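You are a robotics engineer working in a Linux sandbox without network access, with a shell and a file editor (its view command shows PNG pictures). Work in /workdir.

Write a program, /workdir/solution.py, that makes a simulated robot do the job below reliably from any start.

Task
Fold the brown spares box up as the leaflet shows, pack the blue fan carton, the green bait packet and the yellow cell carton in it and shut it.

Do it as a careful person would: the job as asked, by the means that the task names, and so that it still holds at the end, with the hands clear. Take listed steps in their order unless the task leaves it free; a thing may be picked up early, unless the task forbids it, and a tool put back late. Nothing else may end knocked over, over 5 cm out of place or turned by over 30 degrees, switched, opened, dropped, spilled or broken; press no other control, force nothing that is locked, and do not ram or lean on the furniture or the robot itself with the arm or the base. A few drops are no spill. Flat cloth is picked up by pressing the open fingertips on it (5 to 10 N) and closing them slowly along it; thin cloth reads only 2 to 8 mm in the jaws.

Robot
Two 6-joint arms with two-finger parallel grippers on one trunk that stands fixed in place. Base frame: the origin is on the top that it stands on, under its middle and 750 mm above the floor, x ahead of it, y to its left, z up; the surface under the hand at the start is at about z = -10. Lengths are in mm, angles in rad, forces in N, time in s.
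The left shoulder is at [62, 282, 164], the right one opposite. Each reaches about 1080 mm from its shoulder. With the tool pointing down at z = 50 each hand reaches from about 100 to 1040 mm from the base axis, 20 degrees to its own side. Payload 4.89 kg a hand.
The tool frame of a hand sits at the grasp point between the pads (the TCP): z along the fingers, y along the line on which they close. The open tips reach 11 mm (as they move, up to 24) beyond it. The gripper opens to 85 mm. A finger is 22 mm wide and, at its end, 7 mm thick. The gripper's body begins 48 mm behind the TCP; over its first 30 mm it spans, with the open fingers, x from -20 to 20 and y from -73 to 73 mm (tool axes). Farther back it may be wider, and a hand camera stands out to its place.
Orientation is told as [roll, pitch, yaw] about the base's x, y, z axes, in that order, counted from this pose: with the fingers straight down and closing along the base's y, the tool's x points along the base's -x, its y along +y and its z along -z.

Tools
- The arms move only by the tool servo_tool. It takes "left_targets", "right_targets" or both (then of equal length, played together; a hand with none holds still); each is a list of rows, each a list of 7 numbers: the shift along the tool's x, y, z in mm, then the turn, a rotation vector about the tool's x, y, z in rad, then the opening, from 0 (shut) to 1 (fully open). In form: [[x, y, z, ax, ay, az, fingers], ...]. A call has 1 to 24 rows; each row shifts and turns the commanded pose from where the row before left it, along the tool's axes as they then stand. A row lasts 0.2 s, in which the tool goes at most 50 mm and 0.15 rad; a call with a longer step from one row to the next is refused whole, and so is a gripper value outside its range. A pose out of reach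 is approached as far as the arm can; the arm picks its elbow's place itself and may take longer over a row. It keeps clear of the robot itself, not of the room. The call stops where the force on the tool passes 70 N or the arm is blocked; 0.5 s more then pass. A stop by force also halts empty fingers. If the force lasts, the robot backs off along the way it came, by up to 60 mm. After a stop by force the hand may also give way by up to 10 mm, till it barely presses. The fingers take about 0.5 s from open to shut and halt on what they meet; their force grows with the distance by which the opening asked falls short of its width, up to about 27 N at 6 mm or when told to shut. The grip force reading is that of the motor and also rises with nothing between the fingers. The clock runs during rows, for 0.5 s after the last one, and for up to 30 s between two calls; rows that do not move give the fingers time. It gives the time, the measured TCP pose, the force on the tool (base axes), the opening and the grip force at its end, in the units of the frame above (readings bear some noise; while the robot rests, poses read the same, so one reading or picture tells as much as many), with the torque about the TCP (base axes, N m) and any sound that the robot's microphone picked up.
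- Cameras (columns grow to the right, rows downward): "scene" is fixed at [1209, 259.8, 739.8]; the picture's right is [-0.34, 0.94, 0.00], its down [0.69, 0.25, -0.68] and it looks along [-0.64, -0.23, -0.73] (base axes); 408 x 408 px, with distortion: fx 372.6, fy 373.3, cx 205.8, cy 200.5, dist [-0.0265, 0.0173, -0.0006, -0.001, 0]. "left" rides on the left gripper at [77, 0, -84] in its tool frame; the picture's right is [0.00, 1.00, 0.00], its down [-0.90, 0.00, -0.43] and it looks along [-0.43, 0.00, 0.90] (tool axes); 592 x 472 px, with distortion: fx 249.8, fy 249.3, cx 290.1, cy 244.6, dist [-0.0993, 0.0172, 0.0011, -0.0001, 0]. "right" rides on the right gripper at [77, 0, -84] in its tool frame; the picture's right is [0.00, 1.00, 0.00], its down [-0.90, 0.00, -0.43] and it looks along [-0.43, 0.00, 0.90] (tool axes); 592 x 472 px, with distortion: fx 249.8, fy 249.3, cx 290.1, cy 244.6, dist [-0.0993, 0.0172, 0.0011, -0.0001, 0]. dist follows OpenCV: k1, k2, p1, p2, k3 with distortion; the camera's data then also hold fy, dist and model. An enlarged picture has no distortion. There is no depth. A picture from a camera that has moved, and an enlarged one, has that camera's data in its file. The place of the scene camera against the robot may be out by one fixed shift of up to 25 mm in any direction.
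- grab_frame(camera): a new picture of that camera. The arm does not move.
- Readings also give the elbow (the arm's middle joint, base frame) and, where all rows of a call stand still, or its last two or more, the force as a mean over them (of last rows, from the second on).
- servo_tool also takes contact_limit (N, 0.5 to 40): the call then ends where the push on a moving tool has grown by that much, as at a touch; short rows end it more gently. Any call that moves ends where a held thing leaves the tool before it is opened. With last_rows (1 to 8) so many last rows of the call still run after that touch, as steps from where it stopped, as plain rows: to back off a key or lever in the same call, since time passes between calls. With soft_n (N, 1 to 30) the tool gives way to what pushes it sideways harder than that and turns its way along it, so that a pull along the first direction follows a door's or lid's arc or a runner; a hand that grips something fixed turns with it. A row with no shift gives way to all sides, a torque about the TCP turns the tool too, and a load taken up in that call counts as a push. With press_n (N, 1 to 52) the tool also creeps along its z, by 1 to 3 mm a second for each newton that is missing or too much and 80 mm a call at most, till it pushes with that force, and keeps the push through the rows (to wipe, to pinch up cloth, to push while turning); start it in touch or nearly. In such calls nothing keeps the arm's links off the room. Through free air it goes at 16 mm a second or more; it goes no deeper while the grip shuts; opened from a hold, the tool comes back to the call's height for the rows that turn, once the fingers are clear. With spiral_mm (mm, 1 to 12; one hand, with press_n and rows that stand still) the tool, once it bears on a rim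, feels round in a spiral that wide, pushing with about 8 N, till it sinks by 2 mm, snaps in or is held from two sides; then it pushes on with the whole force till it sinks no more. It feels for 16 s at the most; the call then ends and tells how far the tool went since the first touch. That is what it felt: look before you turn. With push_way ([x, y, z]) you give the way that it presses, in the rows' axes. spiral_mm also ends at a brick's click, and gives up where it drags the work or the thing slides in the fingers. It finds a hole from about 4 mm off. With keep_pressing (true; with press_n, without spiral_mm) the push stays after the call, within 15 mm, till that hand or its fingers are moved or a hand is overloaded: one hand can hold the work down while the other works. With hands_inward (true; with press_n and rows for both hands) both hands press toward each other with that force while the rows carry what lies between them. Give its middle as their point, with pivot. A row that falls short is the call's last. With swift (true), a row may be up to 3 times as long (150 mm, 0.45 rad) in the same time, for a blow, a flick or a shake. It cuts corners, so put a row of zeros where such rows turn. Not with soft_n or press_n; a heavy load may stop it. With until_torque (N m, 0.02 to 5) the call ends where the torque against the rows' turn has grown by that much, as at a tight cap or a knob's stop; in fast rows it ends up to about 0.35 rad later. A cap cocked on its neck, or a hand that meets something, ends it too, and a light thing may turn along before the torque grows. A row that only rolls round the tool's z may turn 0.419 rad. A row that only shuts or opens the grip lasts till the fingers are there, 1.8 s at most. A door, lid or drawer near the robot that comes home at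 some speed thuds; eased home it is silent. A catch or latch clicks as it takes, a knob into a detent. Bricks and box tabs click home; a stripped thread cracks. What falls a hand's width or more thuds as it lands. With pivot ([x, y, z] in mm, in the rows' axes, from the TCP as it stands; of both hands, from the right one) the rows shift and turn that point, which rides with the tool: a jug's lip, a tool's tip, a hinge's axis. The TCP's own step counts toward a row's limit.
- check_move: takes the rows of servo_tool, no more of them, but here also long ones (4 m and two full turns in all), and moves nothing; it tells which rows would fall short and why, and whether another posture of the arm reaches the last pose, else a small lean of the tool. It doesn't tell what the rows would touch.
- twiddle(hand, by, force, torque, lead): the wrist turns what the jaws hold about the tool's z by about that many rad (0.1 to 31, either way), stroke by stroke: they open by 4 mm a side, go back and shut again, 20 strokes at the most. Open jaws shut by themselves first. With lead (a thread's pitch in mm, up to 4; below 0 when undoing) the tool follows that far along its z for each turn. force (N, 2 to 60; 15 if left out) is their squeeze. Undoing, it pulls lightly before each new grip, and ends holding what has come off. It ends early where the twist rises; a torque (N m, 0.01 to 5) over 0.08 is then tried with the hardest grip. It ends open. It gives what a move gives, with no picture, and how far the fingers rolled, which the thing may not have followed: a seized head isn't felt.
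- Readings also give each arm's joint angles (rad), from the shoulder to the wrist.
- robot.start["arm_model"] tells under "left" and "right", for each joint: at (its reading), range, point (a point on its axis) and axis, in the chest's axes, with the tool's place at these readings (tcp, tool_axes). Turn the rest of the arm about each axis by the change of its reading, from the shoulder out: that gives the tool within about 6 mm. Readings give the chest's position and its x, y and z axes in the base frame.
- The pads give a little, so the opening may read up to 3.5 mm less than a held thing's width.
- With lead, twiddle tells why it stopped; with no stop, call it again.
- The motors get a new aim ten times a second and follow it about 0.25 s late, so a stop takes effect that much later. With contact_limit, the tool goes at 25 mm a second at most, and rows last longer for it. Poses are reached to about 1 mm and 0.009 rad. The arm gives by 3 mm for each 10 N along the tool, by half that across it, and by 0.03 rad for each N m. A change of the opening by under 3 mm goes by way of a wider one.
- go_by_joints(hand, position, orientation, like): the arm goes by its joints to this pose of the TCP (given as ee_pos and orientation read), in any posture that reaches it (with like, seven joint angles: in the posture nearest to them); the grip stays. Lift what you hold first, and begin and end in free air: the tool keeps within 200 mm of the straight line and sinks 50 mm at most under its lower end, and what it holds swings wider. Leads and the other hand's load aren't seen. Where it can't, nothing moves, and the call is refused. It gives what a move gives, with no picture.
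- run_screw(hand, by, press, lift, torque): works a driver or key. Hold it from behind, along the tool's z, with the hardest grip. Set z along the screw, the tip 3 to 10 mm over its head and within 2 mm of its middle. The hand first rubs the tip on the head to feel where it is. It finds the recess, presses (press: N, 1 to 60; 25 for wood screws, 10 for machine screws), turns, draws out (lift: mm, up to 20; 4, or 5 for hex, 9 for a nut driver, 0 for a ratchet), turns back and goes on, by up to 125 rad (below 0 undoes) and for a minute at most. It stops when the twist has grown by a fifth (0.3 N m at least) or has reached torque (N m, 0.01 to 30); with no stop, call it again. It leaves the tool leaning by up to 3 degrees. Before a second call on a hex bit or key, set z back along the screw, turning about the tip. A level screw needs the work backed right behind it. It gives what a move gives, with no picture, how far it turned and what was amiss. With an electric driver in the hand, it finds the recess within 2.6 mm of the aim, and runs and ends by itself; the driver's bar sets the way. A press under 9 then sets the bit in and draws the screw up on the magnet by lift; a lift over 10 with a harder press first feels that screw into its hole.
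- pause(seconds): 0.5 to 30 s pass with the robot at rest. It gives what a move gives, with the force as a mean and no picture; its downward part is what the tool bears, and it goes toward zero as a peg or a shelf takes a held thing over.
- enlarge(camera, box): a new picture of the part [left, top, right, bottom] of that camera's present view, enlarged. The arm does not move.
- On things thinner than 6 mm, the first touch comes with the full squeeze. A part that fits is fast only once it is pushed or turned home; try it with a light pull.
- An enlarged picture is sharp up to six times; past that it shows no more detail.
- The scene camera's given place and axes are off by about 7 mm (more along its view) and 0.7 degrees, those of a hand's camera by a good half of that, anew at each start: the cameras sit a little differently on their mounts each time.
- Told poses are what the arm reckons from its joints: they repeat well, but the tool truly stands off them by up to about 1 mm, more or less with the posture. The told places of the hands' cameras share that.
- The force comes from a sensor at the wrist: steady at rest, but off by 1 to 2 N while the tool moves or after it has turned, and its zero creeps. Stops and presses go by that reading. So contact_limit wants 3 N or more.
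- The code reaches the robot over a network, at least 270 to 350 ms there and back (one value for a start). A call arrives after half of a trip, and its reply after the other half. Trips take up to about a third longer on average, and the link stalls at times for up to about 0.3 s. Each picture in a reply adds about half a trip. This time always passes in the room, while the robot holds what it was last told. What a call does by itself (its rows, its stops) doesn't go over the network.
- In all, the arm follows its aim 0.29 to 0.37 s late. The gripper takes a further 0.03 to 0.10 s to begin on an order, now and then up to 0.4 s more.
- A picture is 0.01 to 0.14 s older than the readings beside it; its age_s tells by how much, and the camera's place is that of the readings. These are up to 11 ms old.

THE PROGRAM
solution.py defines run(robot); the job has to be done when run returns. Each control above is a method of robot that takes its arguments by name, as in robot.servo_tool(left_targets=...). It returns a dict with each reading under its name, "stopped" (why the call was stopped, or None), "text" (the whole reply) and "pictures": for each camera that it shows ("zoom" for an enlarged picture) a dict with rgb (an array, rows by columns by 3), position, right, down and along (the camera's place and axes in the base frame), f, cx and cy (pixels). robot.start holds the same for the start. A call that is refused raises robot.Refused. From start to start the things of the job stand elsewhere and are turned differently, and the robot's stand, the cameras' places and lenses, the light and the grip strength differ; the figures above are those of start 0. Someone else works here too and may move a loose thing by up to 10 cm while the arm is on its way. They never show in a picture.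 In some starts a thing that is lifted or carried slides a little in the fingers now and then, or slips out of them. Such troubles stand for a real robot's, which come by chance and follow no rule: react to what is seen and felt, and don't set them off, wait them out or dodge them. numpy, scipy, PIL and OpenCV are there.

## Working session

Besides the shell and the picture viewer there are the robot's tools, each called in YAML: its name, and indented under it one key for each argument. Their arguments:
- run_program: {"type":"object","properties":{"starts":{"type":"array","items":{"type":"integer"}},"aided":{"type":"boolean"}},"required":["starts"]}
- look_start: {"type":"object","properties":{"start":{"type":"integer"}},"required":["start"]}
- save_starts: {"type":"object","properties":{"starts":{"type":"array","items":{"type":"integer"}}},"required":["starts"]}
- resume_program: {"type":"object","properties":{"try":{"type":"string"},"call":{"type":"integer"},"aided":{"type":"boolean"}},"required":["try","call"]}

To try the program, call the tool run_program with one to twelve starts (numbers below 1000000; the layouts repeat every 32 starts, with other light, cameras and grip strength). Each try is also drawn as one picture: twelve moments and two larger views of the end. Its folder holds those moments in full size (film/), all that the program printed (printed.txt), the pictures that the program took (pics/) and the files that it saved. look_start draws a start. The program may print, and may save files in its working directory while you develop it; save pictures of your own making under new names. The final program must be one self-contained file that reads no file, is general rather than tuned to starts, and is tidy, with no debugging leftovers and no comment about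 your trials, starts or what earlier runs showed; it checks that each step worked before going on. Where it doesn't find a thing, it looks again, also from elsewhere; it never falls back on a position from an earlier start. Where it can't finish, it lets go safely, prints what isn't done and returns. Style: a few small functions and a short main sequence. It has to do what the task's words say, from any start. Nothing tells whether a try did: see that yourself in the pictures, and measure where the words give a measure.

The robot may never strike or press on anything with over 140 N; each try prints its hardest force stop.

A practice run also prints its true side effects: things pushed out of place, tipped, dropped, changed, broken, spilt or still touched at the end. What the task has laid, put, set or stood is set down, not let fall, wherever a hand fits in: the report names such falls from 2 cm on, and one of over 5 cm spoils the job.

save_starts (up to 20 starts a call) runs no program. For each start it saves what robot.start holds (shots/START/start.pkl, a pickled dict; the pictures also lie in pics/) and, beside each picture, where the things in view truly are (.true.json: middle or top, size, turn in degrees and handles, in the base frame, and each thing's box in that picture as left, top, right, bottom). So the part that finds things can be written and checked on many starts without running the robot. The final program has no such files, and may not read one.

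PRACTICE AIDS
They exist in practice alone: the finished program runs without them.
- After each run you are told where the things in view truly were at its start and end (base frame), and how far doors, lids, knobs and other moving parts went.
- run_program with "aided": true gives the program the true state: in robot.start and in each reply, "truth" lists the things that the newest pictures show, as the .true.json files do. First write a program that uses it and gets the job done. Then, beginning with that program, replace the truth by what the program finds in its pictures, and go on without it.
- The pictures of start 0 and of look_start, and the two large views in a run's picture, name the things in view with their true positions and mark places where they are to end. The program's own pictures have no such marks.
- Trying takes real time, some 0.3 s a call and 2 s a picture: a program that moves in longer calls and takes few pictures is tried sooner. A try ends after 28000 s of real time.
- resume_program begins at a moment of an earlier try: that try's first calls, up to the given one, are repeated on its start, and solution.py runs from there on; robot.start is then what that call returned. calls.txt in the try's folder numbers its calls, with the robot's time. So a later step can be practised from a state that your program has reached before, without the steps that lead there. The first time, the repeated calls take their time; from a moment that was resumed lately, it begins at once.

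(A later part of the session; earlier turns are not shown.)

View /workdir/runs/072_start122/film.png

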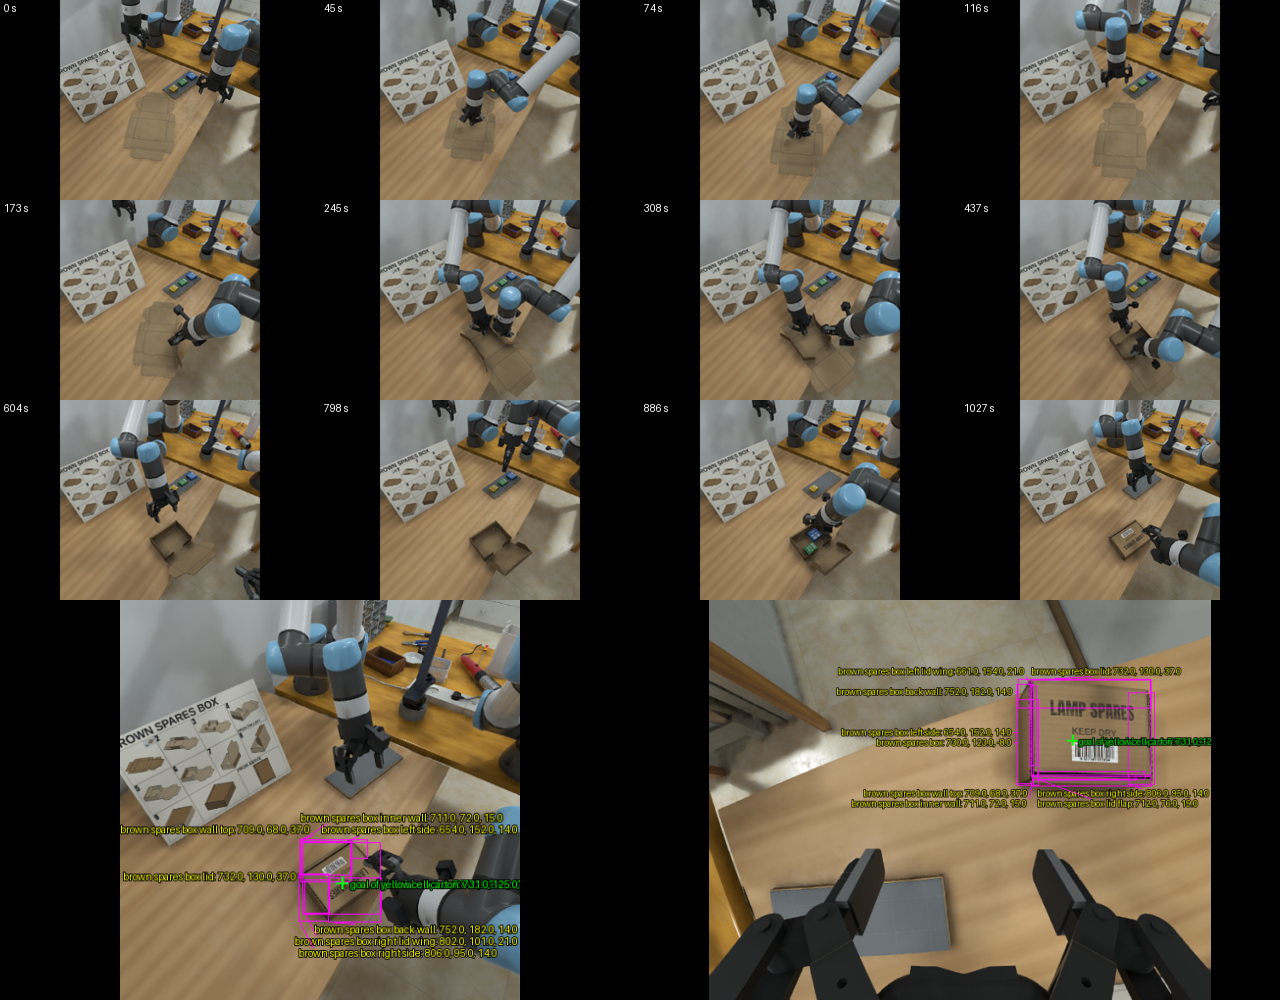

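run_program:
  starts: [124,125,126,127,151,20001,31107,45608,77770,123461,500013,900015]
  aided: false

```text
start 124: the program ran to its end; ended at 1049 s after 333 calls; force stops 0; side effects: none; picture: runs/073_start124/film.png
truly, at the start (base frame, mm): brown spares box middle [765.0, 37.0, -8.0], turned 171.0 degrees; blue fan carton middle [306.0, 3.0, 11.0], turned -84.0 degrees; brown spares box inside top [765.0, 36.0, -7.0], turned 171.0 degrees; green bait packet middle [390.0, 17.0, 11.0], turned -81.0 degrees; yellow cell carton middle [474.0, 31.0, 12.0], turned -77.0 degrees; brown spares box right lid wing middle [646.0, -112.0, -8.0], turned to 0.0 degrees (shut 90.0, open 0.0); box leaflet middle [726.0, -358.0, 123.0], turned -164.0 degrees; brown spares box right front ear middle [676.0, 139.0, -8.0], turned to -0.0 degrees (shut 90.0, open 0.0); brown spares box right back ear middle [649.0, -29.0, -8.0], turned to 0.0 degrees (shut 90.0, open 0.0); brown spares box lid flap middle [727.0, -198.0, -8.0], turned to 0.0 degrees (shut 90.0, open 0.0); brown spares box right side middle [662.0, 54.0, -8.0], turned to -0.0 degrees (shut 90.0, open 0.0); brown spares box lid middle [739.0, -124.0, -8.0], turned to -0.0 degrees (shut 90.0, open 0.0); narrow parts board middle [390.0, 17.0, -4.0], turned -81.0 degrees; brown spares box back wall middle [752.0, -46.0, -8.0], turned to -0.0 degrees (shut 90.0, open 0.0); brown spares box inner wall middle [787.0, 171.0, -8.0], turned to 0.0 degrees (shut 90.0, open 0.0); brown spares box wall top middle [783.0, 146.0, -8.0], turned to -0.0 degrees (shut 90.0, open 0.0)
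truly, at the end (base frame, mm): brown spares box middle [732.0, 125.0, -8.0], turned -19.0 degrees; blue fan carton middle [693.0, 120.0, 2.0], turned 161.0 degrees; brown spares box inside top [732.0, 127.0, -7.0], turned -19.0 degrees; green bait packet middle [767.0, 141.0, 2.0], turned -109.0 degrees; yellow cell carton middle [760.0, 93.0, 3.0], turned -110.0 degrees; brown spares box back wall middle [753.0, 184.0, 14.0], turned to 87.2 degrees (shut 90.0, open 0.0); brown spares box lid middle [734.0, 132.0, 37.0], turned to 92.3 degrees (shut 90.0, open 0.0); brown spares box right back ear middle [804.0, 162.0, 14.0], turned to 89.4 degrees (shut 90.0, open 0.0); brown spares box left back ear middle [698.0, 199.0, 14.0], turned to 89.4 degrees (shut 90.0, open 0.0); brown spares box right lid wing middle [804.0, 104.0, 21.0], turned to 97.0 degrees (shut 90.0, open 0.0); brown spares box left lid wing middle [663.0, 154.0, 21.0], turned to 97.6 degrees (shut 90.0, open 0.0); brown spares box right side middle [809.0, 98.0, 14.0], turned to 89.5 degrees (shut 90.0, open 0.0); brown spares box left side middle [655.0, 152.0, 14.0], turned to 89.7 degrees (shut 90.0, open 0.0); brown spares box wall top middle [712.0, 70.0, 37.0], turned to 84.2 degrees (shut 90.0, open 0.0); brown spares box lid flap middle [715.0, 78.0, 19.0], turned to 87.0 degrees (shut 90.0, open 0.0); brown spares box inner wall middle [714.0, 73.0, 15.0], turned to 95.0 degrees (shut 90.0, open 0.0)
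truly, parts that move: brown spares box right lid wing turns from 90 (shut) to 0 (open) degrees: 0 at the start, 0 to 164.1 on the way, 97 at the end; brown spares box right front ear turns from 90 (shut) to 0 (open) degrees: -0 at the start, -35 to 133.7 on the way, 89.6 at the end; brown spares box right back ear turns from 90 (shut) to 0 (open) degrees: 0 at the start, -34.9 to 157.5 on the way, 89.4 at the end; brown spares box lid flap turns from 90 (shut) to 0 (open) degrees: 0 at the start, 0 to 105.7 on the way, 87 at the end; brown spares box right side turns from 90 (shut) to 0 (open) degrees: -0 at the start, -0 to 148.2 on the way, 89.5 at the end; brown spares box lid turns from 90 (shut) to 0 (open) degrees: -0 at the start, -0.5 to 92.3 on the way, 92.3 at the end; brown spares box back wall turns from 90 (shut) to 0 (open) degrees: -0 at the start, -0.5 to 90.6 on the way, 87.2 at the end; brown spares box inner wall turns from 90 (shut) to 0 (open) degrees: 0 at the start, -1.4 to 109.7 on the way, 95 at the end
The box is folded, packed and shut.

start 125: the program ran to its end; ended at 1024 s after 333 calls; force stops 0; side effects: none; picture: runs/073_start125/film.png
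truly, at the start (base frame, mm): brown spares box middle [783.0, 5.0, -8.0], turned -94.0 degrees; blue fan carton middle [461.0, 164.0, 11.0], turned -177.0 degrees; brown spares box inside top [785.0, 5.0, -7.0], turned -94.0 degrees; green bait packet middle [470.0, 79.0, 11.0], turned -174.0 degrees; yellow cell carton middle [479.0, -5.0, 12.0], turned -170.0 degrees; brown spares box right front ear middle [689.0, -93.0, -8.0], turned to -0.0 degrees (shut 90.0, open 0.0); box leaflet middle [801.0, -329.0, 123.0], turned 161.0 degrees; brown spares box left front ear middle [704.0, 115.0, -8.0], turned to -0.0 degrees (shut 90.0, open 0.0); brown spares box inner wall middle [648.0, 14.0, -8.0], turned to 0.0 degrees (shut 90.0, open 0.0); brown spares box wall top middle [673.0, 13.0, -8.0], turned to -0.0 degrees (shut 90.0, open 0.0); brown spares box right side middle [776.0, -99.0, -8.0], turned to -0.0 degrees (shut 90.0, open 0.0); brown spares box front wall middle [699.0, 11.0, -8.0], turned to -0.0 degrees (shut 90.0, open 0.0); narrow parts board middle [470.0, 79.0, -4.0], turned -174.0 degrees; brown spares box left side middle [791.0, 109.0, -8.0], turned to -0.0 degrees (shut 90.0, open 0.0); brown spares box left back ear middle [874.0, 103.0, -8.0], turned to 0.0 degrees (shut 90.0, open 0.0); brown spares box right back ear middle [859.0, -105.0, -8.0], turned to 0.0 degrees (shut 90.0, open 0.0)
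truly, at the end (base frame, mm): brown spares box middle [731.0, 126.0, -8.0], turned -20.0 degrees; blue fan carton middle [694.0, 125.0, 2.0], turned 160.0 degrees; brown spares box inside top [731.0, 127.0, -7.0], turned -20.0 degrees; green bait packet middle [768.0, 143.0, 2.0], turned 70.0 degrees; yellow cell carton middle [760.0, 95.0, 3.0], turned 70.0 degrees; brown spares box back wall middle [752.0, 185.0, 14.0], turned to 87.2 degrees (shut 90.0, open 0.0); brown spares box lid middle [733.0, 133.0, 37.0], turned to 92.3 degrees (shut 90.0, open 0.0); brown spares box left back ear middle [698.0, 200.0, 14.0], turned to 89.4 degrees (shut 90.0, open 0.0); brown spares box right back ear middle [804.0, 161.0, 14.0], turned to 89.3 degrees (shut 90.0, open 0.0); narrow parts board middle [470.0, 79.0, -4.0], turned -174.0 degrees; brown spares box left lid wing middle [662.0, 156.0, 21.0], turned to 98.1 degrees (shut 90.0, open 0.0); brown spares box right lid wing middle [803.0, 104.0, 21.0], turned to 96.3 degrees (shut 90.0, open 0.0); brown spares box left side middle [654.0, 154.0, 14.0], turned to 89.8 degrees (shut 90.0, open 0.0); brown spares box right side middle [807.0, 98.0, 14.0], turned to 89.2 degrees (shut 90.0, open 0.0); brown spares box wall top middle [710.0, 71.0, 37.0], turned to 84.4 degrees (shut 90.0, open 0.0); brown spares box lid flap middle [713.0, 79.0, 19.0], turned to 86.7 degrees (shut 90.0, open 0.0)
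truly, parts that move: brown spares box right front ear turns from 90 (shut) to 0 (open) degrees: -0 at the start, -33.1 to 136.9 on the way, 89.6 at the end; brown spares box left front ear turns from 90 (shut) to 0 (open) degrees: -0 at the start, -47.9 to 136 on the way, 89.6 at the end; brown spares box inner wall turns from 90 (shut) to 0 (open) degrees: 0 at the start, -1.5 to 109.6 on the way, 95.1 at the end; brown spares box wall top turns from 90 (shut) to 0 (open) degrees: -0 at the start, -0 to 98.6 on the way, 84.4 at the end; brown spares box right side turns from 90 (shut) to 0 (open) degrees: -0 at the start, -0 to 147.8 on the way, 89.2 at the end; brown spares box front wall turns from 90 (shut) to 0 (open) degrees: -0 at the start, -0.1 to 90.6 on the way, 89.4 at the end; brown spares box left side turns from 90 (shut) to 0 (open) degrees: -0 at the start, -0 to 151.4 on the way, 89.8 at the end; brown spares box left back ear turns from 90 (shut) to 0 (open) degrees: 0 at the start, -47.8 to 155.4 on the way, 89.4 at the end
The box is folded, packed and shut.

start 126: the program ran to its end; ended at 982 s after 322 calls; force stops 0; side effects: none; picture: runs/073_start126/film.png
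truly, at the start (base frame, mm): brown spares box middle [750.0, -50.0, -8.0], turned -17.0 degrees; blue fan carton middle [437.0, 0.0, 11.0], turned 1.0 degrees; brown spares box inside top [751.0, -48.0, -7.0], turned -17.0 degrees; green bait packet middle [431.0, 85.0, 11.0], turned 4.0 degrees; yellow cell carton middle [425.0, 170.0, 12.0], turned 8.0 degrees; box leaflet middle [697.0, -368.0, 123.0], turned -169.0 degrees; brown spares box left front ear middle [625.0, -102.0, -8.0], turned to -0.0 degrees (shut 90.0, open 0.0); brown spares box inner wall middle [711.0, -179.0, -8.0], turned to 0.0 degrees (shut 90.0, open 0.0); brown spares box wall top middle [718.0, -155.0, -8.0], turned to -0.0 degrees (shut 90.0, open 0.0); brown spares box front wall middle [726.0, -130.0, -8.0], turned to -0.0 degrees (shut 90.0, open 0.0); brown spares box left side middle [651.0, -19.0, -8.0], turned to -0.0 degrees (shut 90.0, open 0.0); brown spares box right front ear middle [824.0, -163.0, -8.0], turned to -0.0 degrees (shut 90.0, open 0.0); brown spares box left back ear middle [675.0, 61.0, -8.0], turned to 0.0 degrees (shut 90.0, open 0.0); brown spares box left lid wing middle [709.0, 136.0, -8.0], turned to 0.0 degrees (shut 90.0, open 0.0); brown spares box right side middle [850.0, -80.0, -8.0], turned to -0.0 degrees (shut 90.0, open 0.0); brown spares box back wall middle [775.0, 31.0, -8.0], turned to -0.0 degrees (shut 90.0, open 0.0)
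truly, at the end (base frame, mm): brown spares box middle [730.0, 124.0, -8.0], turned -20.0 degrees; blue fan carton middle [693.0, 122.0, 2.0], turned -22.0 degrees; brown spares box inside top [730.0, 126.0, -7.0], turned -20.0 degrees; green bait packet middle [766.0, 143.0, 2.0], turned -109.0 degrees; yellow cell carton middle [759.0, 92.0, 3.0], turned -110.0 degrees; brown spares box back wall middle [751.0, 183.0, 14.0], turned to 87.2 degrees (shut 90.0, open 0.0); brown spares box lid middle [732.0, 131.0, 37.0], turned to 92.3 degrees (shut 90.0, open 0.0); brown spares box right back ear middle [803.0, 160.0, 14.0], turned to 89.3 degrees (shut 90.0, open 0.0); brown spares box left back ear middle [697.0, 198.0, 14.0], turned to 89.4 degrees (shut 90.0, open 0.0); brown spares box right lid wing middle [802.0, 103.0, 21.0], turned to 96.5 degrees (shut 90.0, open 0.0); brown spares box left lid wing middle [661.0, 154.0, 21.0], turned to 97.0 degrees (shut 90.0, open 0.0); narrow parts board middle [431.0, 85.0, -4.0], turned 4.0 degrees; brown spares box right side middle [807.0, 96.0, 14.0], turned to 89.5 degrees (shut 90.0, open 0.0); brown spares box left side middle [653.0, 152.0, 14.0], turned to 89.8 degrees (shut 90.0, open 0.0); brown spares box wall top middle [710.0, 69.0, 37.0], turned to 85.2 degrees (shut 90.0, open 0.0); brown spares box lid flap middle [713.0, 77.0, 19.0], turned to 86.5 degrees (shut 90.0, open 0.0)
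truly, parts that move: brown spares box left front ear turns from 90 (shut) to 0 (open) degrees: -0 at the start, -52.4 to 135.9 on the way, 89.6 at the end; brown spares box inner wall turns from 90 (shut) to 0 (open) degrees: 0 at the start, 0 to 109.8 on the way, 94.5 at the end; brown spares box wall top turns from 90 (shut) to 0 (open) degrees: -0 at the start, -0 to 98 on the way, 85.2 at the end; brown spares box front wall turns from 90 (shut) to 0 (open) degrees: -0 at the start, -0 to 90.5 on the way, 89.4 at the end; brown spares box left side turns from 90 (shut) to 0 (open) degrees: -0 at the start, -0 to 152.7 on the way, 89.8 at the end; brown spares box right front ear turns from 90 (shut) to 0 (open) degrees: -0 at the start, -31.6 to 136 on the way, 89.6 at the end; brown spares box left back ear turns from 90 (shut) to 0 (open) degrees: 0 at the start, -52.3 to 157.5 on the way, 89.4 at the end; brown spares box left lid wing turns from 90 (shut) to 0 (open) degrees: 0 at the start, 0 to 164 on the way, 97 at the end
The box is folded, packed and shut.

start 127: the program ran to its end; ended at 999 s after 325 calls; force stops 0; side effects: none; picture: runs/073_start127/film.png
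truly, at the start (base frame, mm): brown spares box middle [796.0, 11.0, -8.0], turned 85.0 degrees; blue fan carton middle [403.0, -12.0, 11.0], turned 138.0 degrees; brown spares box inside top [794.0, 11.0, -7.0], turned 85.0 degrees; green bait packet middle [349.0, -78.0, 11.0], turned 141.0 degrees; yellow cell carton middle [296.0, -144.0, 12.0], turned 145.0 degrees; box leaflet middle [726.0, -260.0, 123.0], turned 169.0 degrees; brown spares box right lid wing middle [639.0, 120.0, -8.0], turned to 0.0 degrees (shut 90.0, open 0.0); brown spares box right back ear middle [722.0, 122.0, -8.0], turned to 0.0 degrees (shut 90.0, open 0.0); brown spares box lid flap middle [559.0, 33.0, -8.0], turned to 0.0 degrees (shut 90.0, open 0.0); brown spares box lid middle [633.0, 26.0, -8.0], turned to -0.0 degrees (shut 90.0, open 0.0); brown spares box back wall middle [712.0, 19.0, -8.0], turned to -0.0 degrees (shut 90.0, open 0.0); brown spares box right side middle [806.0, 115.0, -8.0], turned to -0.0 degrees (shut 90.0, open 0.0); brown spares box left back ear middle [703.0, -85.0, -8.0], turned to 0.0 degrees (shut 90.0, open 0.0); brown spares box left lid wing middle [622.0, -66.0, -8.0], turned to 0.0 degrees (shut 90.0, open 0.0); brown spares box left side middle [786.0, -93.0, -8.0], turned to -0.0 degrees (shut 90.0, open 0.0)
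truly, at the end (base frame, mm): brown spares box middle [730.0, 123.0, -8.0], turned -20.0 degrees; blue fan carton middle [693.0, 119.0, 2.0], turned 70.0 degrees; brown spares box inside top [731.0, 125.0, -7.0], turned -20.0 degrees; green bait packet middle [767.0, 139.0, 2.0], turned 70.0 degrees; yellow cell carton middle [759.0, 93.0, 3.0], turned 71.0 degrees; brown spares box back wall middle [751.0, 182.0, 14.0], turned to 87.2 degrees (shut 90.0, open 0.0); brown spares box lid middle [733.0, 130.0, 37.0], turned to 92.3 degrees (shut 90.0, open 0.0); brown spares box right back ear middle [803.0, 159.0, 14.0], turned to 89.3 degrees (shut 90.0, open 0.0); brown spares box left back ear middle [697.0, 197.0, 14.0], turned to 89.4 degrees (shut 90.0, open 0.0); brown spares box right lid wing middle [803.0, 102.0, 21.0], turned to 96.0 degrees (shut 90.0, open 0.0); brown spares box left lid wing middle [661.0, 152.0, 21.0], turned to 97.3 degrees (shut 90.0, open 0.0); brown spares box right side middle [807.0, 96.0, 14.0], turned to 89.5 degrees (shut 90.0, open 0.0); brown spares box left side middle [653.0, 150.0, 14.0], turned to 89.9 degrees (shut 90.0, open 0.0); brown spares box wall top middle [711.0, 68.0, 37.0], turned to 85.5 degrees (shut 90.0, open 0.0); brown spares box lid flap middle [713.0, 76.0, 19.0], turned to 86.9 degrees (shut 90.0, open 0.0); brown spares box inner wall middle [712.0, 71.0, 15.0], turned to 93.8 degrees (shut 90.0, open 0.0)
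truly, parts that move: brown spares box right lid wing turns from 90 (shut) to 0 (open) degrees: 0 at the start, 0 to 162.4 on the way, 96 at the end; brown spares box right back ear turns from 90 (shut) to 0 (open) degrees: 0 at the start, -37.7 to 159.4 on the way, 89.3 at the end; brown spares box lid flap turns from 90 (shut) to 0 (open) degrees: 0 at the start, 0 to 105.1 on the way, 86.9 at the end; brown spares box lid turns from 90 (shut) to 0 (open) degrees: -0 at the start, -0.5 to 92.4 on the way, 92.3 at the end; brown spares box back wall turns from 90 (shut) to 0 (open) degrees: -0 at the start, -0.4 to 90.6 on the way, 87.2 at the end; brown spares box right side turns from 90 (shut) to 0 (open) degrees: -0 at the start, -0 to 148.9 on the way, 89.5 at the end; brown spares box left back ear turns from 90 (shut) to 0 (open) degrees: 0 at the start, -55 to 156 on the way, 89.4 at the end; brown spares box left lid wing turns from 90 (shut) to 0 (open) degrees: 0 at the start, 0 to 164.6 on the way, 97.3 at the end
The box is folded, packed and shut.

start 151: the program ran to its end; ended at 1069 s after 338 calls; force stops 0; side effects: none; picture: runs/073_start151/film.png
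truly, at the start (base frame, mm): brown spares box middle [801.0, 47.0, -8.0], turned 61.0 degrees; blue fan carton middle [451.0, -34.0, 11.0], turned 155.0 degrees; brown spares box inside top [799.0, 48.0, -7.0], turned 61.0 degrees; green bait packet middle [420.0, -114.0, 11.0], turned 159.0 degrees; yellow cell carton middle [390.0, -193.0, 12.0], turned 162.0 degrees; brown spares box lid flap middle [592.0, 161.0, -8.0], turned to 0.0 degrees (shut 90.0, open 0.0); brown spares box lid middle [657.0, 125.0, -8.0], turned to -0.0 degrees (shut 90.0, open 0.0); brown spares box right lid wing middle [700.0, 208.0, -8.0], turned to 0.0 degrees (shut 90.0, open 0.0); brown spares box left lid wing middle [610.0, 44.0, -8.0], turned to 0.0 degrees (shut 90.0, open 0.0); narrow parts board middle [420.0, -114.0, -4.0], turned 159.0 degrees; brown spares box back wall middle [727.0, 87.0, -8.0], turned to -0.0 degrees (shut 90.0, open 0.0); brown spares box right back ear middle [777.0, 178.0, -8.0], turned to 0.0 degrees (shut 90.0, open 0.0); box leaflet middle [779.0, -310.0, 123.0], turned 179.0 degrees; brown spares box left back ear middle [678.0, -4.0, -8.0], turned to 0.0 degrees (shut 90.0, open 0.0); brown spares box right side middle [851.0, 138.0, -8.0], turned to 0.0 degrees (shut 90.0, open 0.0); brown spares box left side middle [751.0, -45.0, -8.0], turned to -0.0 degrees (shut 90.0, open 0.0)
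truly, at the end (base frame, mm): brown spares box middle [729.0, 126.0, -8.0], turned -20.0 degrees; blue fan carton middle [690.0, 122.0, 2.0], turned 69.0 degrees; brown spares box inside top [730.0, 127.0, -7.0], turned -20.0 degrees; green bait packet middle [765.0, 141.0, 2.0], turned 70.0 degrees; yellow cell carton middle [755.0, 95.0, 3.0], turned 71.0 degrees; brown spares box back wall middle [751.0, 185.0, 14.0], turned to 87.2 degrees (shut 90.0, open 0.0); brown spares box lid middle [732.0, 132.0, 37.0], turned to 92.3 degrees (shut 90.0, open 0.0); brown spares box left back ear middle [696.0, 200.0, 14.0], turned to 89.4 degrees (shut 90.0, open 0.0); brown spares box right back ear middle [802.0, 162.0, 14.0], turned to 89.4 degrees (shut 90.0, open 0.0); brown spares box left lid wing middle [660.0, 155.0, 21.0], turned to 95.9 degrees (shut 90.0, open 0.0); brown spares box right lid wing middle [802.0, 104.0, 21.0], turned to 95.9 degrees (shut 90.0, open 0.0); brown spares box left side middle [653.0, 153.0, 14.0], turned to 90.0 degrees (shut 90.0, open 0.0); brown spares box right side middle [806.0, 98.0, 14.0], turned to 89.8 degrees (shut 90.0, open 0.0); brown spares box wall top middle [709.0, 71.0, 37.0], turned to 84.0 degrees (shut 90.0, open 0.0); brown spares box lid flap middle [712.0, 78.0, 19.0], turned to 86.0 degrees (shut 90.0, open 0.0); brown spares box inner wall middle [711.0, 74.0, 15.0], turned to 96.2 degrees (shut 90.0, open 0.0)
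truly, parts that move: brown spares box lid flap turns from 90 (shut) to 0 (open) degrees: 0 at the start, 0 to 105.5 on the way, 86 at the end; brown spares box lid turns from 90 (shut) to 0 (open) degrees: -0 at the start, -0.5 to 92.3 on the way, 92.3 at the end; brown spares box right lid wing turns from 90 (shut) to 0 (open) degrees: 0 at the start, 0 to 162.2 on the way, 95.9 at the end; brown spares box left lid wing turns from 90 (shut) to 0 (open) degrees: 0 at the start, 0 to 162.7 on the way, 95.9 at the end; brown spares box back wall turns from 90 (shut) to 0 (open) degrees: -0 at the start, -0.2 to 90.6 on the way, 87.2 at the end; brown spares box right back ear turns from 90 (shut) to 0 (open) degrees: 0 at the start, -31 to 158 on the way, 89.4 at the end; brown spares box left back ear turns from 90 (shut) to 0 (open) degrees: 0 at the start, -50.5 to 155.9 on the way, 89.4 at the end; brown spares box right side turns from 90 (shut) to 0 (open) degrees: 0 at the start, 0 to 147.4 on the way, 89.8 at the end
The box is folded, packed and shut.

start 20001: the program ran to its end; ended at 1056 s after 335 calls; force stops 0; side effects: none; picture: runs/073_start20001/film.png
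truly, at the start (base frame, mm): brown spares box middle [773.0, 38.0, -8.0], turned -112.0 degrees; blue fan carton middle [290.0, -6.0, 11.0], turned -65.0 degrees; brown spares box inside top [775.0, 38.0, -7.0], turned -112.0 degrees; green bait packet middle [365.0, 35.0, 11.0], turned -62.0 degrees; yellow cell carton middle [440.0, 75.0, 12.0], turned -58.0 degrees; box leaflet middle [746.0, -364.0, 123.0], turned 160.0 degrees; brown spares box left front ear middle [732.0, 167.0, -8.0], turned to -0.0 degrees (shut 90.0, open 0.0); brown spares box right side middle [734.0, -58.0, -8.0], turned to -0.0 degrees (shut 90.0, open 0.0); brown spares box right back ear middle [811.0, -90.0, -8.0], turned to 0.0 degrees (shut 90.0, open 0.0); brown spares box right front ear middle [653.0, -25.0, -8.0], turned to -0.0 degrees (shut 90.0, open 0.0); brown spares box left side middle [813.0, 135.0, -8.0], turned to -0.0 degrees (shut 90.0, open 0.0); brown spares box inner wall middle [648.0, 90.0, -8.0], turned to 0.0 degrees (shut 90.0, open 0.0); brown spares box wall top middle [671.0, 80.0, -8.0], turned to -0.0 degrees (shut 90.0, open 0.0); brown spares box front wall middle [695.0, 70.0, -8.0], turned to -0.0 degrees (shut 90.0, open 0.0); brown spares box right lid wing middle [891.0, -111.0, -8.0], turned to 0.0 degrees (shut 90.0, open 0.0); brown spares box left back ear middle [890.0, 103.0, -8.0], turned to 0.0 degrees (shut 90.0, open 0.0)
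truly, at the end (base frame, mm): brown spares box middle [731.0, 124.0, -8.0], turned -20.0 degrees; blue fan carton middle [695.0, 121.0, 2.0], turned 160.0 degrees; brown spares box inside top [731.0, 125.0, -7.0], turned -20.0 degrees; green bait packet middle [767.0, 139.0, 2.0], turned -110.0 degrees; yellow cell carton middle [759.0, 92.0, 3.0], turned -111.0 degrees; brown spares box back wall middle [753.0, 182.0, 14.0], turned to 87.2 degrees (shut 90.0, open 0.0); brown spares box lid middle [733.0, 130.0, 37.0], turned to 92.5 degrees (shut 90.0, open 0.0); brown spares box left back ear middle [698.0, 198.0, 14.0], turned to 89.4 degrees (shut 90.0, open 0.0); brown spares box right back ear middle [804.0, 159.0, 14.0], turned to 89.4 degrees (shut 90.0, open 0.0); brown spares box left lid wing middle [662.0, 154.0, 20.0], turned to 97.1 degrees (shut 90.0, open 0.0); brown spares box right lid wing middle [803.0, 102.0, 20.0], turned to 97.2 degrees (shut 90.0, open 0.0); brown spares box left side middle [654.0, 152.0, 14.0], turned to 89.8 degrees (shut 90.0, open 0.0); brown spares box right side middle [807.0, 95.0, 14.0], turned to 89.6 degrees (shut 90.0, open 0.0); brown spares box wall top middle [711.0, 69.0, 37.0], turned to 87.6 degrees (shut 90.0, open 0.0); brown spares box lid flap middle [713.0, 76.0, 19.0], turned to 86.9 degrees (shut 90.0, open 0.0); brown spares box inner wall middle [712.0, 72.0, 15.0], turned to 91.6 degrees (shut 90.0, open 0.0)
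truly, parts that move: brown spares box left front ear turns from 90 (shut) to 0 (open) degrees: -0 at the start, -44 to 138.1 on the way, 89.6 at the end; brown spares box right side turns from 90 (shut) to 0 (open) degrees: -0 at the start, -0 to 149 on the way, 89.6 at the end; brown spares box right back ear turns from 90 (shut) to 0 (open) degrees: 0 at the start, -37.9 to 155.1 on the way, 89.4 at the end; brown spares box right front ear turns from 90 (shut) to 0 (open) degrees: -0 at the start, -37.9 to 136.7 on the way, 89.6 at the end; brown spares box left side turns from 90 (shut) to 0 (open) degrees: -0 at the start, -0 to 150.4 on the way, 89.8 at the end; brown spares box inner wall turns from 90 (shut) to 0 (open) degrees: 0 at the start, 0 to 109 on the way, 91.6 at the end; brown spares box wall top turns from 90 (shut) to 0 (open) degrees: -0 at the start, -0 to 98.4 on the way, 87.6 at the end; brown spares box front wall turns from 90 (shut) to 0 (open) degrees: -0 at the start, -0.1 to 90.8 on the way, 89.4 at the end
The box is folded, packed and shut.

start 31107: the program ran to its end; ended at 1029 s after 332 calls; force stops 0; side effects: none; picture: runs/073_start31107/film.png
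truly, at the start (base frame, mm): brown spares box middle [811.0, 56.0, -8.0], turned -172.0 degrees; blue fan carton middle [309.0, 42.0, 11.0], turned -141.0 degrees; brown spares box inside top [811.0, 54.0, -7.0], turned -172.0 degrees; green bait packet middle [366.0, -21.0, 11.0], turned -137.0 degrees; yellow cell carton middle [424.0, -83.0, 12.0], turned -134.0 degrees; box leaflet middle [782.0, -357.0, 123.0], turned -168.0 degrees; brown spares box right lid wing middle [742.0, -121.0, -8.0], turned to 0.0 degrees (shut 90.0, open 0.0); brown spares box lid flap middle [845.0, -179.0, -8.0], turned to 0.0 degrees (shut 90.0, open 0.0); brown spares box right back ear middle [720.0, -42.0, -8.0], turned to 0.0 degrees (shut 90.0, open 0.0); brown spares box lid middle [834.0, -105.0, -8.0], turned to -0.0 degrees (shut 90.0, open 0.0); brown spares box right front ear middle [695.0, 127.0, -8.0], turned to -0.0 degrees (shut 90.0, open 0.0); brown spares box back wall middle [823.0, -27.0, -8.0], turned to -0.0 degrees (shut 90.0, open 0.0); brown spares box right side middle [708.0, 41.0, -8.0], turned to -0.0 degrees (shut 90.0, open 0.0); brown spares box inner wall middle [791.0, 190.0, -8.0], turned to 0.0 degrees (shut 90.0, open 0.0); brown spares box left lid wing middle [927.0, -95.0, -8.0], turned to 0.0 degrees (shut 90.0, open 0.0); narrow parts board middle [366.0, -21.0, -4.0], turned -137.0 degrees
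truly, at the end (base frame, mm): brown spares box middle [730.0, 125.0, -8.0], turned -20.0 degrees; blue fan carton middle [694.0, 122.0, 2.0], turned 161.0 degrees; brown spares box inside top [730.0, 127.0, -7.0], turned -20.0 degrees; green bait packet middle [766.0, 145.0, 2.0], turned -110.0 degrees; yellow cell carton middle [759.0, 93.0, 3.0], turned -110.0 degrees; brown spares box back wall middle [751.0, 184.0, 14.0], turned to 87.2 degrees (shut 90.0, open 0.0); brown spares box lid middle [732.0, 132.0, 37.0], turned to 92.3 degrees (shut 90.0, open 0.0); brown spares box right back ear middle [802.0, 161.0, 14.0], turned to 89.4 degrees (shut 90.0, open 0.0); brown spares box left back ear middle [697.0, 199.0, 14.0], turned to 89.4 degrees (shut 90.0, open 0.0); brown spares box right lid wing middle [802.0, 104.0, 21.0], turned to 96.7 degrees (shut 90.0, open 0.0); brown spares box left lid wing middle [661.0, 155.0, 21.0], turned to 97.1 degrees (shut 90.0, open 0.0); brown spares box right side middle [807.0, 98.0, 14.0], turned to 89.7 degrees (shut 90.0, open 0.0); brown spares box left side middle [653.0, 153.0, 14.0], turned to 89.6 degrees (shut 90.0, open 0.0); brown spares box wall top middle [710.0, 70.0, 37.0], turned to 84.3 degrees (shut 90.0, open 0.0); brown spares box lid flap middle [713.0, 78.0, 19.0], turned to 86.8 degrees (shut 90.0, open 0.0); brown spares box inner wall middle [711.0, 74.0, 15.0], turned to 95.1 degrees (shut 90.0, open 0.0)
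truly, parts that move: brown spares box right lid wing turns from 90 (shut) to 0 (open) degrees: 0 at the start, 0 to 163.6 on the way, 96.7 at the end; brown spares box lid flap turns from 90 (shut) to 0 (open) degrees: 0 at the start, 0 to 105.9 on the way, 86.8 at the end; brown spares box right back ear turns from 90 (shut) to 0 (open) degrees: 0 at the start, -38.9 to 156.6 on the way, 89.4 at the end; brown spares box lid turns from 90 (shut) to 0 (open) degrees: -0 at the start, -0.5 to 92.3 on the way, 92.3 at the end; brown spares box right front ear turns from 90 (shut) to 0 (open) degrees: -0 at the start, -38.9 to 134.9 on the way, 89.6 at the end; brown spares box back wall turns from 90 (shut) to 0 (open) degrees: -0 at the start, -0.1 to 90.6 on the way, 87.2 at the end; brown spares box right side turns from 90 (shut) to 0 (open) degrees: -0 at the start, -0 to 149.2 on the way, 89.7 at the end; brown spares box inner wall turns from 90 (shut) to 0 (open) degrees: 0 at the start, 0 to 109.1 on the way, 95.1 at the end
The box is folded, packed and shut.

start 45608: the program ran to its end; ended at 1023 s after 335 calls; force stops 0; side effects: none; picture: runs/073_start45608/film.png
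truly, at the start (base frame, mm): brown spares box middle [839.0, -50.0, -8.0], turned 29.0 degrees; blue fan carton middle [384.0, 54.0, 11.0], turned -89.0 degrees; brown spares box inside top [838.0, -49.0, -7.0], turned 29.0 degrees; green bait packet middle [468.0, 60.0, 11.0], turned -86.0 degrees; yellow cell carton middle [553.0, 66.0, 12.0], turned -83.0 degrees; box leaflet middle [781.0, -366.0, 123.0], turned -162.0 degrees; brown spares box left front ear middle [790.0, -177.0, -8.0], turned to -0.0 degrees (shut 90.0, open 0.0); brown spares box left side middle [748.0, -101.0, -8.0], turned to -0.0 degrees (shut 90.0, open 0.0); narrow parts board middle [468.0, 60.0, -4.0], turned -86.0 degrees; brown spares box inner wall middle [905.0, -168.0, -8.0], turned to 0.0 degrees (shut 90.0, open 0.0); brown spares box wall top middle [892.0, -146.0, -8.0], turned to -0.0 degrees (shut 90.0, open 0.0); brown spares box front wall middle [880.0, -124.0, -8.0], turned to -0.0 degrees (shut 90.0, open 0.0); brown spares box left back ear middle [707.0, -28.0, -8.0], turned to 0.0 degrees (shut 90.0, open 0.0); brown spares box lid flap middle [722.0, 157.0, -8.0], turned to 0.0 degrees (shut 90.0, open 0.0); brown spares box left lid wing middle [676.0, 49.0, -8.0], turned to 0.0 degrees (shut 90.0, open 0.0); brown spares box lid middle [759.0, 92.0, -8.0], turned to -0.0 degrees (shut 90.0, open 0.0)
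truly, at the end (base frame, mm): brown spares box middle [730.0, 124.0, -8.0], turned -20.0 degrees; blue fan carton middle [693.0, 121.0, 2.0], turned 160.0 degrees; brown spares box inside top [730.0, 125.0, -7.0], turned -20.0 degrees; green bait packet middle [765.0, 141.0, 2.0], turned -110.0 degrees; yellow cell carton middle [757.0, 92.0, 3.0], turned -110.0 degrees; brown spares box back wall middle [751.0, 182.0, 14.0], turned to 87.2 degrees (shut 90.0, open 0.0); brown spares box lid middle [732.0, 130.0, 37.0], turned to 92.3 degrees (shut 90.0, open 0.0); brown spares box right back ear middle [802.0, 159.0, 14.0], turned to 89.4 degrees (shut 90.0, open 0.0); brown spares box left back ear middle [697.0, 198.0, 14.0], turned to 89.4 degrees (shut 90.0, open 0.0); narrow parts board middle [468.0, 60.0, -4.0], turned -86.0 degrees; brown spares box right lid wing middle [801.0, 102.0, 21.0], turned to 96.9 degrees (shut 90.0, open 0.0); brown spares box left lid wing middle [661.0, 153.0, 21.0], turned to 97.4 degrees (shut 90.0, open 0.0); brown spares box right side middle [806.0, 96.0, 14.0], turned to 89.6 degrees (shut 90.0, open 0.0); brown spares box left side middle [653.0, 152.0, 14.0], turned to 89.9 degrees (shut 90.0, open 0.0); brown spares box wall top middle [709.0, 69.0, 37.0], turned to 85.3 degrees (shut 90.0, open 0.0); brown spares box lid flap middle [712.0, 76.0, 19.0], turned to 86.6 degrees (shut 90.0, open 0.0)
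truly, parts that move: brown spares box left front ear turns from 90 (shut) to 0 (open) degrees: -0 at the start, -46.7 to 138 on the way, 89.6 at the end; brown spares box left side turns from 90 (shut) to 0 (open) degrees: -0 at the start, -0 to 151.1 on the way, 89.9 at the end; brown spares box inner wall turns from 90 (shut) to 0 (open) degrees: 0 at the start, -1.5 to 109.6 on the way, 94.3 at the end; brown spares box wall top turns from 90 (shut) to 0 (open) degrees: -0 at the start, -0 to 98.1 on the way, 85.3 at the end; brown spares box front wall turns from 90 (shut) to 0 (open) degrees: -0 at the start, -0.1 to 90.5 on the way, 89.4 at the end; brown spares box left back ear turns from 90 (shut) to 0 (open) degrees: 0 at the start, -46.6 to 155.6 on the way, 89.4 at the end; brown spares box lid flap turns from 90 (shut) to 0 (open) degrees: 0 at the start, 0 to 109.5 on the way, 86.6 at the end; brown spares box left lid wing turns from 90 (shut) to 0 (open) degrees: 0 at the start, 0 to 164.7 on the way, 97.4 at the end
The box is folded, packed and shut.

start 77770: the program ran to its end; ended at 1003 s after 323 calls; force stops 0; side effects: none; picture: runs/073_start77770/film.png
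truly, at the start (base frame, mm): brown spares box middle [747.0, 51.0, -8.0], turned -95.0 degrees; blue fan carton middle [427.0, -75.0, 11.0], turned -35.0 degrees; brown spares box inside top [749.0, 51.0, -7.0], turned -95.0 degrees; green bait packet middle [472.0, -2.0, 11.0], turned -31.0 degrees; yellow cell carton middle [516.0, 71.0, 12.0], turned -28.0 degrees; box leaflet middle [720.0, -331.0, 123.0], turned 168.0 degrees; brown spares box right front ear middle [651.0, -45.0, -8.0], turned to -0.0 degrees (shut 90.0, open 0.0); brown spares box right side middle [737.0, -53.0, -8.0], turned to -0.0 degrees (shut 90.0, open 0.0); brown spares box right back ear middle [821.0, -61.0, -8.0], turned to 0.0 degrees (shut 90.0, open 0.0); brown spares box front wall middle [663.0, 59.0, -8.0], turned to -0.0 degrees (shut 90.0, open 0.0); brown spares box wall top middle [638.0, 61.0, -8.0], turned to -0.0 degrees (shut 90.0, open 0.0); brown spares box inner wall middle [612.0, 63.0, -8.0], turned to 0.0 degrees (shut 90.0, open 0.0); brown spares box right lid wing middle [904.0, -58.0, -8.0], turned to 0.0 degrees (shut 90.0, open 0.0); narrow parts board middle [472.0, -2.0, -4.0], turned -31.0 degrees; brown spares box left front ear middle [671.0, 162.0, -8.0], turned to -0.0 degrees (shut 90.0, open 0.0); brown spares box back wall middle [831.0, 43.0, -8.0], turned to -0.0 degrees (shut 90.0, open 0.0)
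truly, at the end (base frame, mm): brown spares box middle [732.0, 125.0, -8.0], turned -20.0 degrees; blue fan carton middle [694.0, 121.0, 2.0], turned -111.0 degrees; brown spares box inside top [733.0, 127.0, -7.0], turned -20.0 degrees; green bait packet middle [767.0, 140.0, 2.0], turned -110.0 degrees; yellow cell carton middle [759.0, 92.0, 3.0], turned -110.0 degrees; brown spares box back wall middle [753.0, 184.0, 14.0], turned to 87.2 degrees (shut 90.0, open 0.0); brown spares box lid middle [734.0, 132.0, 37.0], turned to 92.3 degrees (shut 90.0, open 0.0); brown spares box left back ear middle [699.0, 199.0, 14.0], turned to 89.4 degrees (shut 90.0, open 0.0); brown spares box right back ear middle [805.0, 161.0, 14.0], turned to 89.4 degrees (shut 90.0, open 0.0); brown spares box left lid wing middle [663.0, 155.0, 21.0], turned to 97.2 degrees (shut 90.0, open 0.0); brown spares box right lid wing middle [804.0, 104.0, 21.0], turned to 97.5 degrees (shut 90.0, open 0.0); narrow parts board middle [472.0, -2.0, -4.0], turned -31.0 degrees; brown spares box left side middle [655.0, 153.0, 14.0], turned to 89.7 degrees (shut 90.0, open 0.0); brown spares box right side middle [809.0, 97.0, 14.0], turned to 89.6 degrees (shut 90.0, open 0.0); brown spares box wall top middle [712.0, 70.0, 37.0], turned to 84.1 degrees (shut 90.0, open 0.0); brown spares box lid flap middle [715.0, 78.0, 19.0], turned to 86.6 degrees (shut 90.0, open 0.0)
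truly, parts that move: brown spares box right front ear turns from 90 (shut) to 0 (open) degrees: -0 at the start, -35.4 to 132.3 on the way, 89.6 at the end; brown spares box right side turns from 90 (shut) to 0 (open) degrees: -0 at the start, -0 to 148.4 on the way, 89.6 at the end; brown spares box right back ear turns from 90 (shut) to 0 (open) degrees: 0 at the start, -35.4 to 161 on the way, 89.4 at the end; brown spares box front wall turns from 90 (shut) to 0 (open) degrees: -0 at the start, -0.1 to 90.5 on the way, 89.4 at the end; brown spares box wall top turns from 90 (shut) to 0 (open) degrees: -0 at the start, -0 to 97.4 on the way, 84.1 at the end; brown spares box inner wall turns from 90 (shut) to 0 (open) degrees: 0 at the start, -1.2 to 109.9 on the way, 95.5 at the end; brown spares box right lid wing turns from 90 (shut) to 0 (open) degrees: 0 at the start, 0 to 164.7 on the way, 97.5 at the end; brown spares box left front ear turns from 90 (shut) to 0 (open) degrees: -0 at the start, -40.1 to 134.2 on the way, 89.6 at the end
The box is folded, packed and shut.

start 123461: the simulator could not run this start; take another

start 500013: the program ran to its end; ended at 1026 s after 335 calls; force stops 0; side effects: none; picture: runs/073_start500013/film.png
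truly, at the start (base frame, mm): brown spares box middle [740.0, 63.0, -8.0], turned -81.0 degrees; blue fan carton middle [395.0, -109.0, 11.0], turned -108.0 degrees; brown spares box inside top [741.0, 63.0, -7.0], turned -81.0 degrees; green bait packet middle [477.0, -130.0, 11.0], turned -104.0 degrees; yellow cell carton middle [560.0, -151.0, 12.0], turned -101.0 degrees; brown spares box left front ear middle [637.0, 152.0, -8.0], turned to -0.0 degrees (shut 90.0, open 0.0); box leaflet middle [695.0, -344.0, 123.0], turned 177.0 degrees; brown spares box inner wall middle [606.0, 41.0, -8.0], turned to 0.0 degrees (shut 90.0, open 0.0); brown spares box wall top middle [631.0, 45.0, -8.0], turned to -0.0 degrees (shut 90.0, open 0.0); brown spares box left side middle [723.0, 166.0, -8.0], turned to -0.0 degrees (shut 90.0, open 0.0); brown spares box front wall middle [657.0, 49.0, -8.0], turned to -0.0 degrees (shut 90.0, open 0.0); brown spares box left back ear middle [806.0, 179.0, -8.0], turned to 0.0 degrees (shut 90.0, open 0.0); brown spares box right front ear middle [671.0, -54.0, -8.0], turned to -0.0 degrees (shut 90.0, open 0.0); brown spares box back wall middle [823.0, 76.0, -8.0], turned to -0.0 degrees (shut 90.0, open 0.0); narrow parts board middle [477.0, -130.0, -4.0], turned -104.0 degrees; brown spares box right side middle [756.0, -40.0, -8.0], turned to -0.0 degrees (shut 90.0, open 0.0)
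truly, at the end (base frame, mm): brown spares box middle [729.0, 125.0, -8.0], turned -19.0 degrees; blue fan carton middle [693.0, 123.0, 2.0], turned -110.0 degrees; brown spares box inside top [730.0, 126.0, -7.0], turned -19.0 degrees; green bait packet middle [766.0, 143.0, 2.0], turned -110.0 degrees; yellow cell carton middle [758.0, 95.0, 3.0], turned -110.0 degrees; brown spares box back wall middle [750.0, 184.0, 14.0], turned to 87.2 degrees (shut 90.0, open 0.0); brown spares box lid middle [732.0, 131.0, 37.0], turned to 92.4 degrees (shut 90.0, open 0.0); brown spares box right back ear middle [802.0, 161.0, 14.0], turned to 89.4 degrees (shut 90.0, open 0.0); brown spares box left back ear middle [696.0, 198.0, 14.0], turned to 89.4 degrees (shut 90.0, open 0.0); brown spares box right lid wing middle [802.0, 104.0, 21.0], turned to 96.6 degrees (shut 90.0, open 0.0); brown spares box left lid wing middle [660.0, 153.0, 21.0], turned to 97.2 degrees (shut 90.0, open 0.0); brown spares box right side middle [806.0, 98.0, 14.0], turned to 89.6 degrees (shut 90.0, open 0.0); brown spares box left side middle [652.0, 151.0, 14.0], turned to 89.8 degrees (shut 90.0, open 0.0); brown spares box wall top middle [710.0, 69.0, 37.0], turned to 86.2 degrees (shut 90.0, open 0.0); brown spares box lid flap middle [713.0, 77.0, 19.0], turned to 86.9 degrees (shut 90.0, open 0.0); brown spares box inner wall middle [711.0, 73.0, 15.0], turned to 93.0 degrees (shut 90.0, open 0.0)
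truly, parts that move: brown spares box left front ear turns from 90 (shut) to 0 (open) degrees: -0 at the start, -38.5 to 135.7 on the way, 89.6 at the end; brown spares box inner wall turns from 90 (shut) to 0 (open) degrees: 0 at the start, 0 to 109.2 on the way, 93 at the end; brown spares box wall top turns from 90 (shut) to 0 (open) degrees: -0 at the start, -0 to 98 on the way, 86.2 at the end; brown spares box left side turns from 90 (shut) to 0 (open) degrees: -0 at the start, -0 to 149 on the way, 89.8 at the end; brown spares box front wall turns from 90 (shut) to 0 (open) degrees: -0 at the start, -0.1 to 90.5 on the way, 89.4 at the end; brown spares box left back ear turns from 90 (shut) to 0 (open) degrees: 0 at the start, -38.5 to 153.9 on the way, 89.4 at the end; brown spares box right front ear turns from 90 (shut) to 0 (open) degrees: -0 at the start, -34.4 to 138.1 on the way, 89.6 at the end; brown spares box back wall turns from 90 (shut) to 0 (open) degrees: -0 at the start, -0.4 to 90.6 on the way, 87.2 at the end
The box is folded, packed and shut.

start 900015: the program ran to its end; ended at 1035 s after 330 calls; force stops 0; side effects: none; picture: runs/073_start900015/film.png
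truly, at the start (base frame, mm): brown spares box middle [780.0, 47.0, -8.0], turned 121.0 degrees; blue fan carton middle [337.0, -105.0, 11.0], turned -112.0 degrees; brown spares box inside top [778.0, 46.0, -7.0], turned 121.0 degrees; green bait packet middle [418.0, -132.0, 11.0], turned -109.0 degrees; yellow cell carton middle [499.0, -159.0, 12.0], turned -105.0 degrees; box leaflet middle [701.0, -366.0, 123.0], turned 173.0 degrees; brown spares box right back ear middle [654.0, 92.0, -8.0], turned to 0.0 degrees (shut 90.0, open 0.0); brown spares box right side middle [725.0, 136.0, -8.0], turned to -0.0 degrees (shut 90.0, open 0.0); brown spares box lid flap middle [577.0, -77.0, -8.0], turned to 0.0 degrees (shut 90.0, open 0.0); narrow parts board middle [418.0, -132.0, -4.0], turned -109.0 degrees; brown spares box left lid wing middle [687.0, -120.0, -8.0], turned to 0.0 degrees (shut 90.0, open 0.0); brown spares box right lid wing middle [589.0, 40.0, -8.0], turned to 0.0 degrees (shut 90.0, open 0.0); brown spares box right front ear middle [799.0, 181.0, -8.0], turned to -0.0 degrees (shut 90.0, open 0.0); brown spares box lid middle [640.0, -38.0, -8.0], turned to -0.0 degrees (shut 90.0, open 0.0); brown spares box back wall middle [708.0, 3.0, -8.0], turned to -0.0 degrees (shut 90.0, open 0.0); brown spares box front wall middle [852.0, 91.0, -8.0], turned to -0.0 degrees (shut 90.0, open 0.0)
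truly, at the end (base frame, mm): brown spares box middle [730.0, 125.0, -8.0], turned -20.0 degrees; blue fan carton middle [691.0, 123.0, 2.0], turned 160.0 degrees; brown spares box inside top [730.0, 127.0, -7.0], turned -20.0 degrees; green bait packet middle [765.0, 142.0, 2.0], turned -110.0 degrees; yellow cell carton middle [756.0, 95.0, 3.0], turned -110.0 degrees; brown spares box back wall middle [751.0, 184.0, 14.0], turned to 87.2 degrees (shut 90.0, open 0.0); brown spares box lid middle [732.0, 132.0, 37.0], turned to 92.3 degrees (shut 90.0, open 0.0); brown spares box left back ear middle [697.0, 199.0, 14.0], turned to 89.4 degrees (shut 90.0, open 0.0); brown spares box right back ear middle [802.0, 161.0, 14.0], turned to 89.4 degrees (shut 90.0, open 0.0); brown spares box left lid wing middle [661.0, 155.0, 21.0], turned to 97.0 degrees (shut 90.0, open 0.0); brown spares box right lid wing middle [802.0, 104.0, 21.0], turned to 96.0 degrees (shut 90.0, open 0.0); brown spares box left side middle [653.0, 153.0, 14.0], turned to 89.9 degrees (shut 90.0, open 0.0); brown spares box right side middle [806.0, 98.0, 14.0], turned to 89.7 degrees (shut 90.0, open 0.0); brown spares box wall top middle [710.0, 70.0, 37.0], turned to 85.5 degrees (shut 90.0, open 0.0); brown spares box lid flap middle [713.0, 78.0, 19.0], turned to 87.0 degrees (shut 90.0, open 0.0); brown spares box inner wall middle [711.0, 74.0, 15.0], turned to 93.6 degrees (shut 90.0, open 0.0)
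truly, parts that move: brown spares box right back ear turns from 90 (shut) to 0 (open) degrees: 0 at the start, -35.6 to 157.2 on the way, 89.4 at the end; brown spares box right side turns from 90 (shut) to 0 (open) degrees: -0 at the start, -0 to 148.4 on the way, 89.7 at the end; brown spares box lid flap turns from 90 (shut) to 0 (open) degrees: 0 at the start, 0 to 106 on the way, 87 at the end; brown spares box left lid wing turns from 90 (shut) to 0 (open) degrees: 0 at the start, 0 to 163.9 on the way, 97 at the end; brown spares box right lid wing turns from 90 (shut) to 0 (open) degrees: 0 at the start, 0 to 162.3 on the way, 96 at the end; brown spares box right front ear turns from 90 (shut) to 0 (open) degrees: -0 at the start, -35.7 to 133.5 on the way, 89.6 at the end; brown spares box lid turns from 90 (shut) to 0 (open) degrees: -0 at the start, -0.5 to 92.4 on the way, 92.3 at the end; brown spares box back wall turns from 90 (shut) to 0 (open) degrees: -0 at the start, -0.3 to 90.6 on the way, 87.2 at the end
The box is folded, packed and shut.
```

save_starts:
  starts: [119,123461]

```text
start 119: the simulator could not run this start; take another
start 123461: the simulator could not run this start; take another
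```

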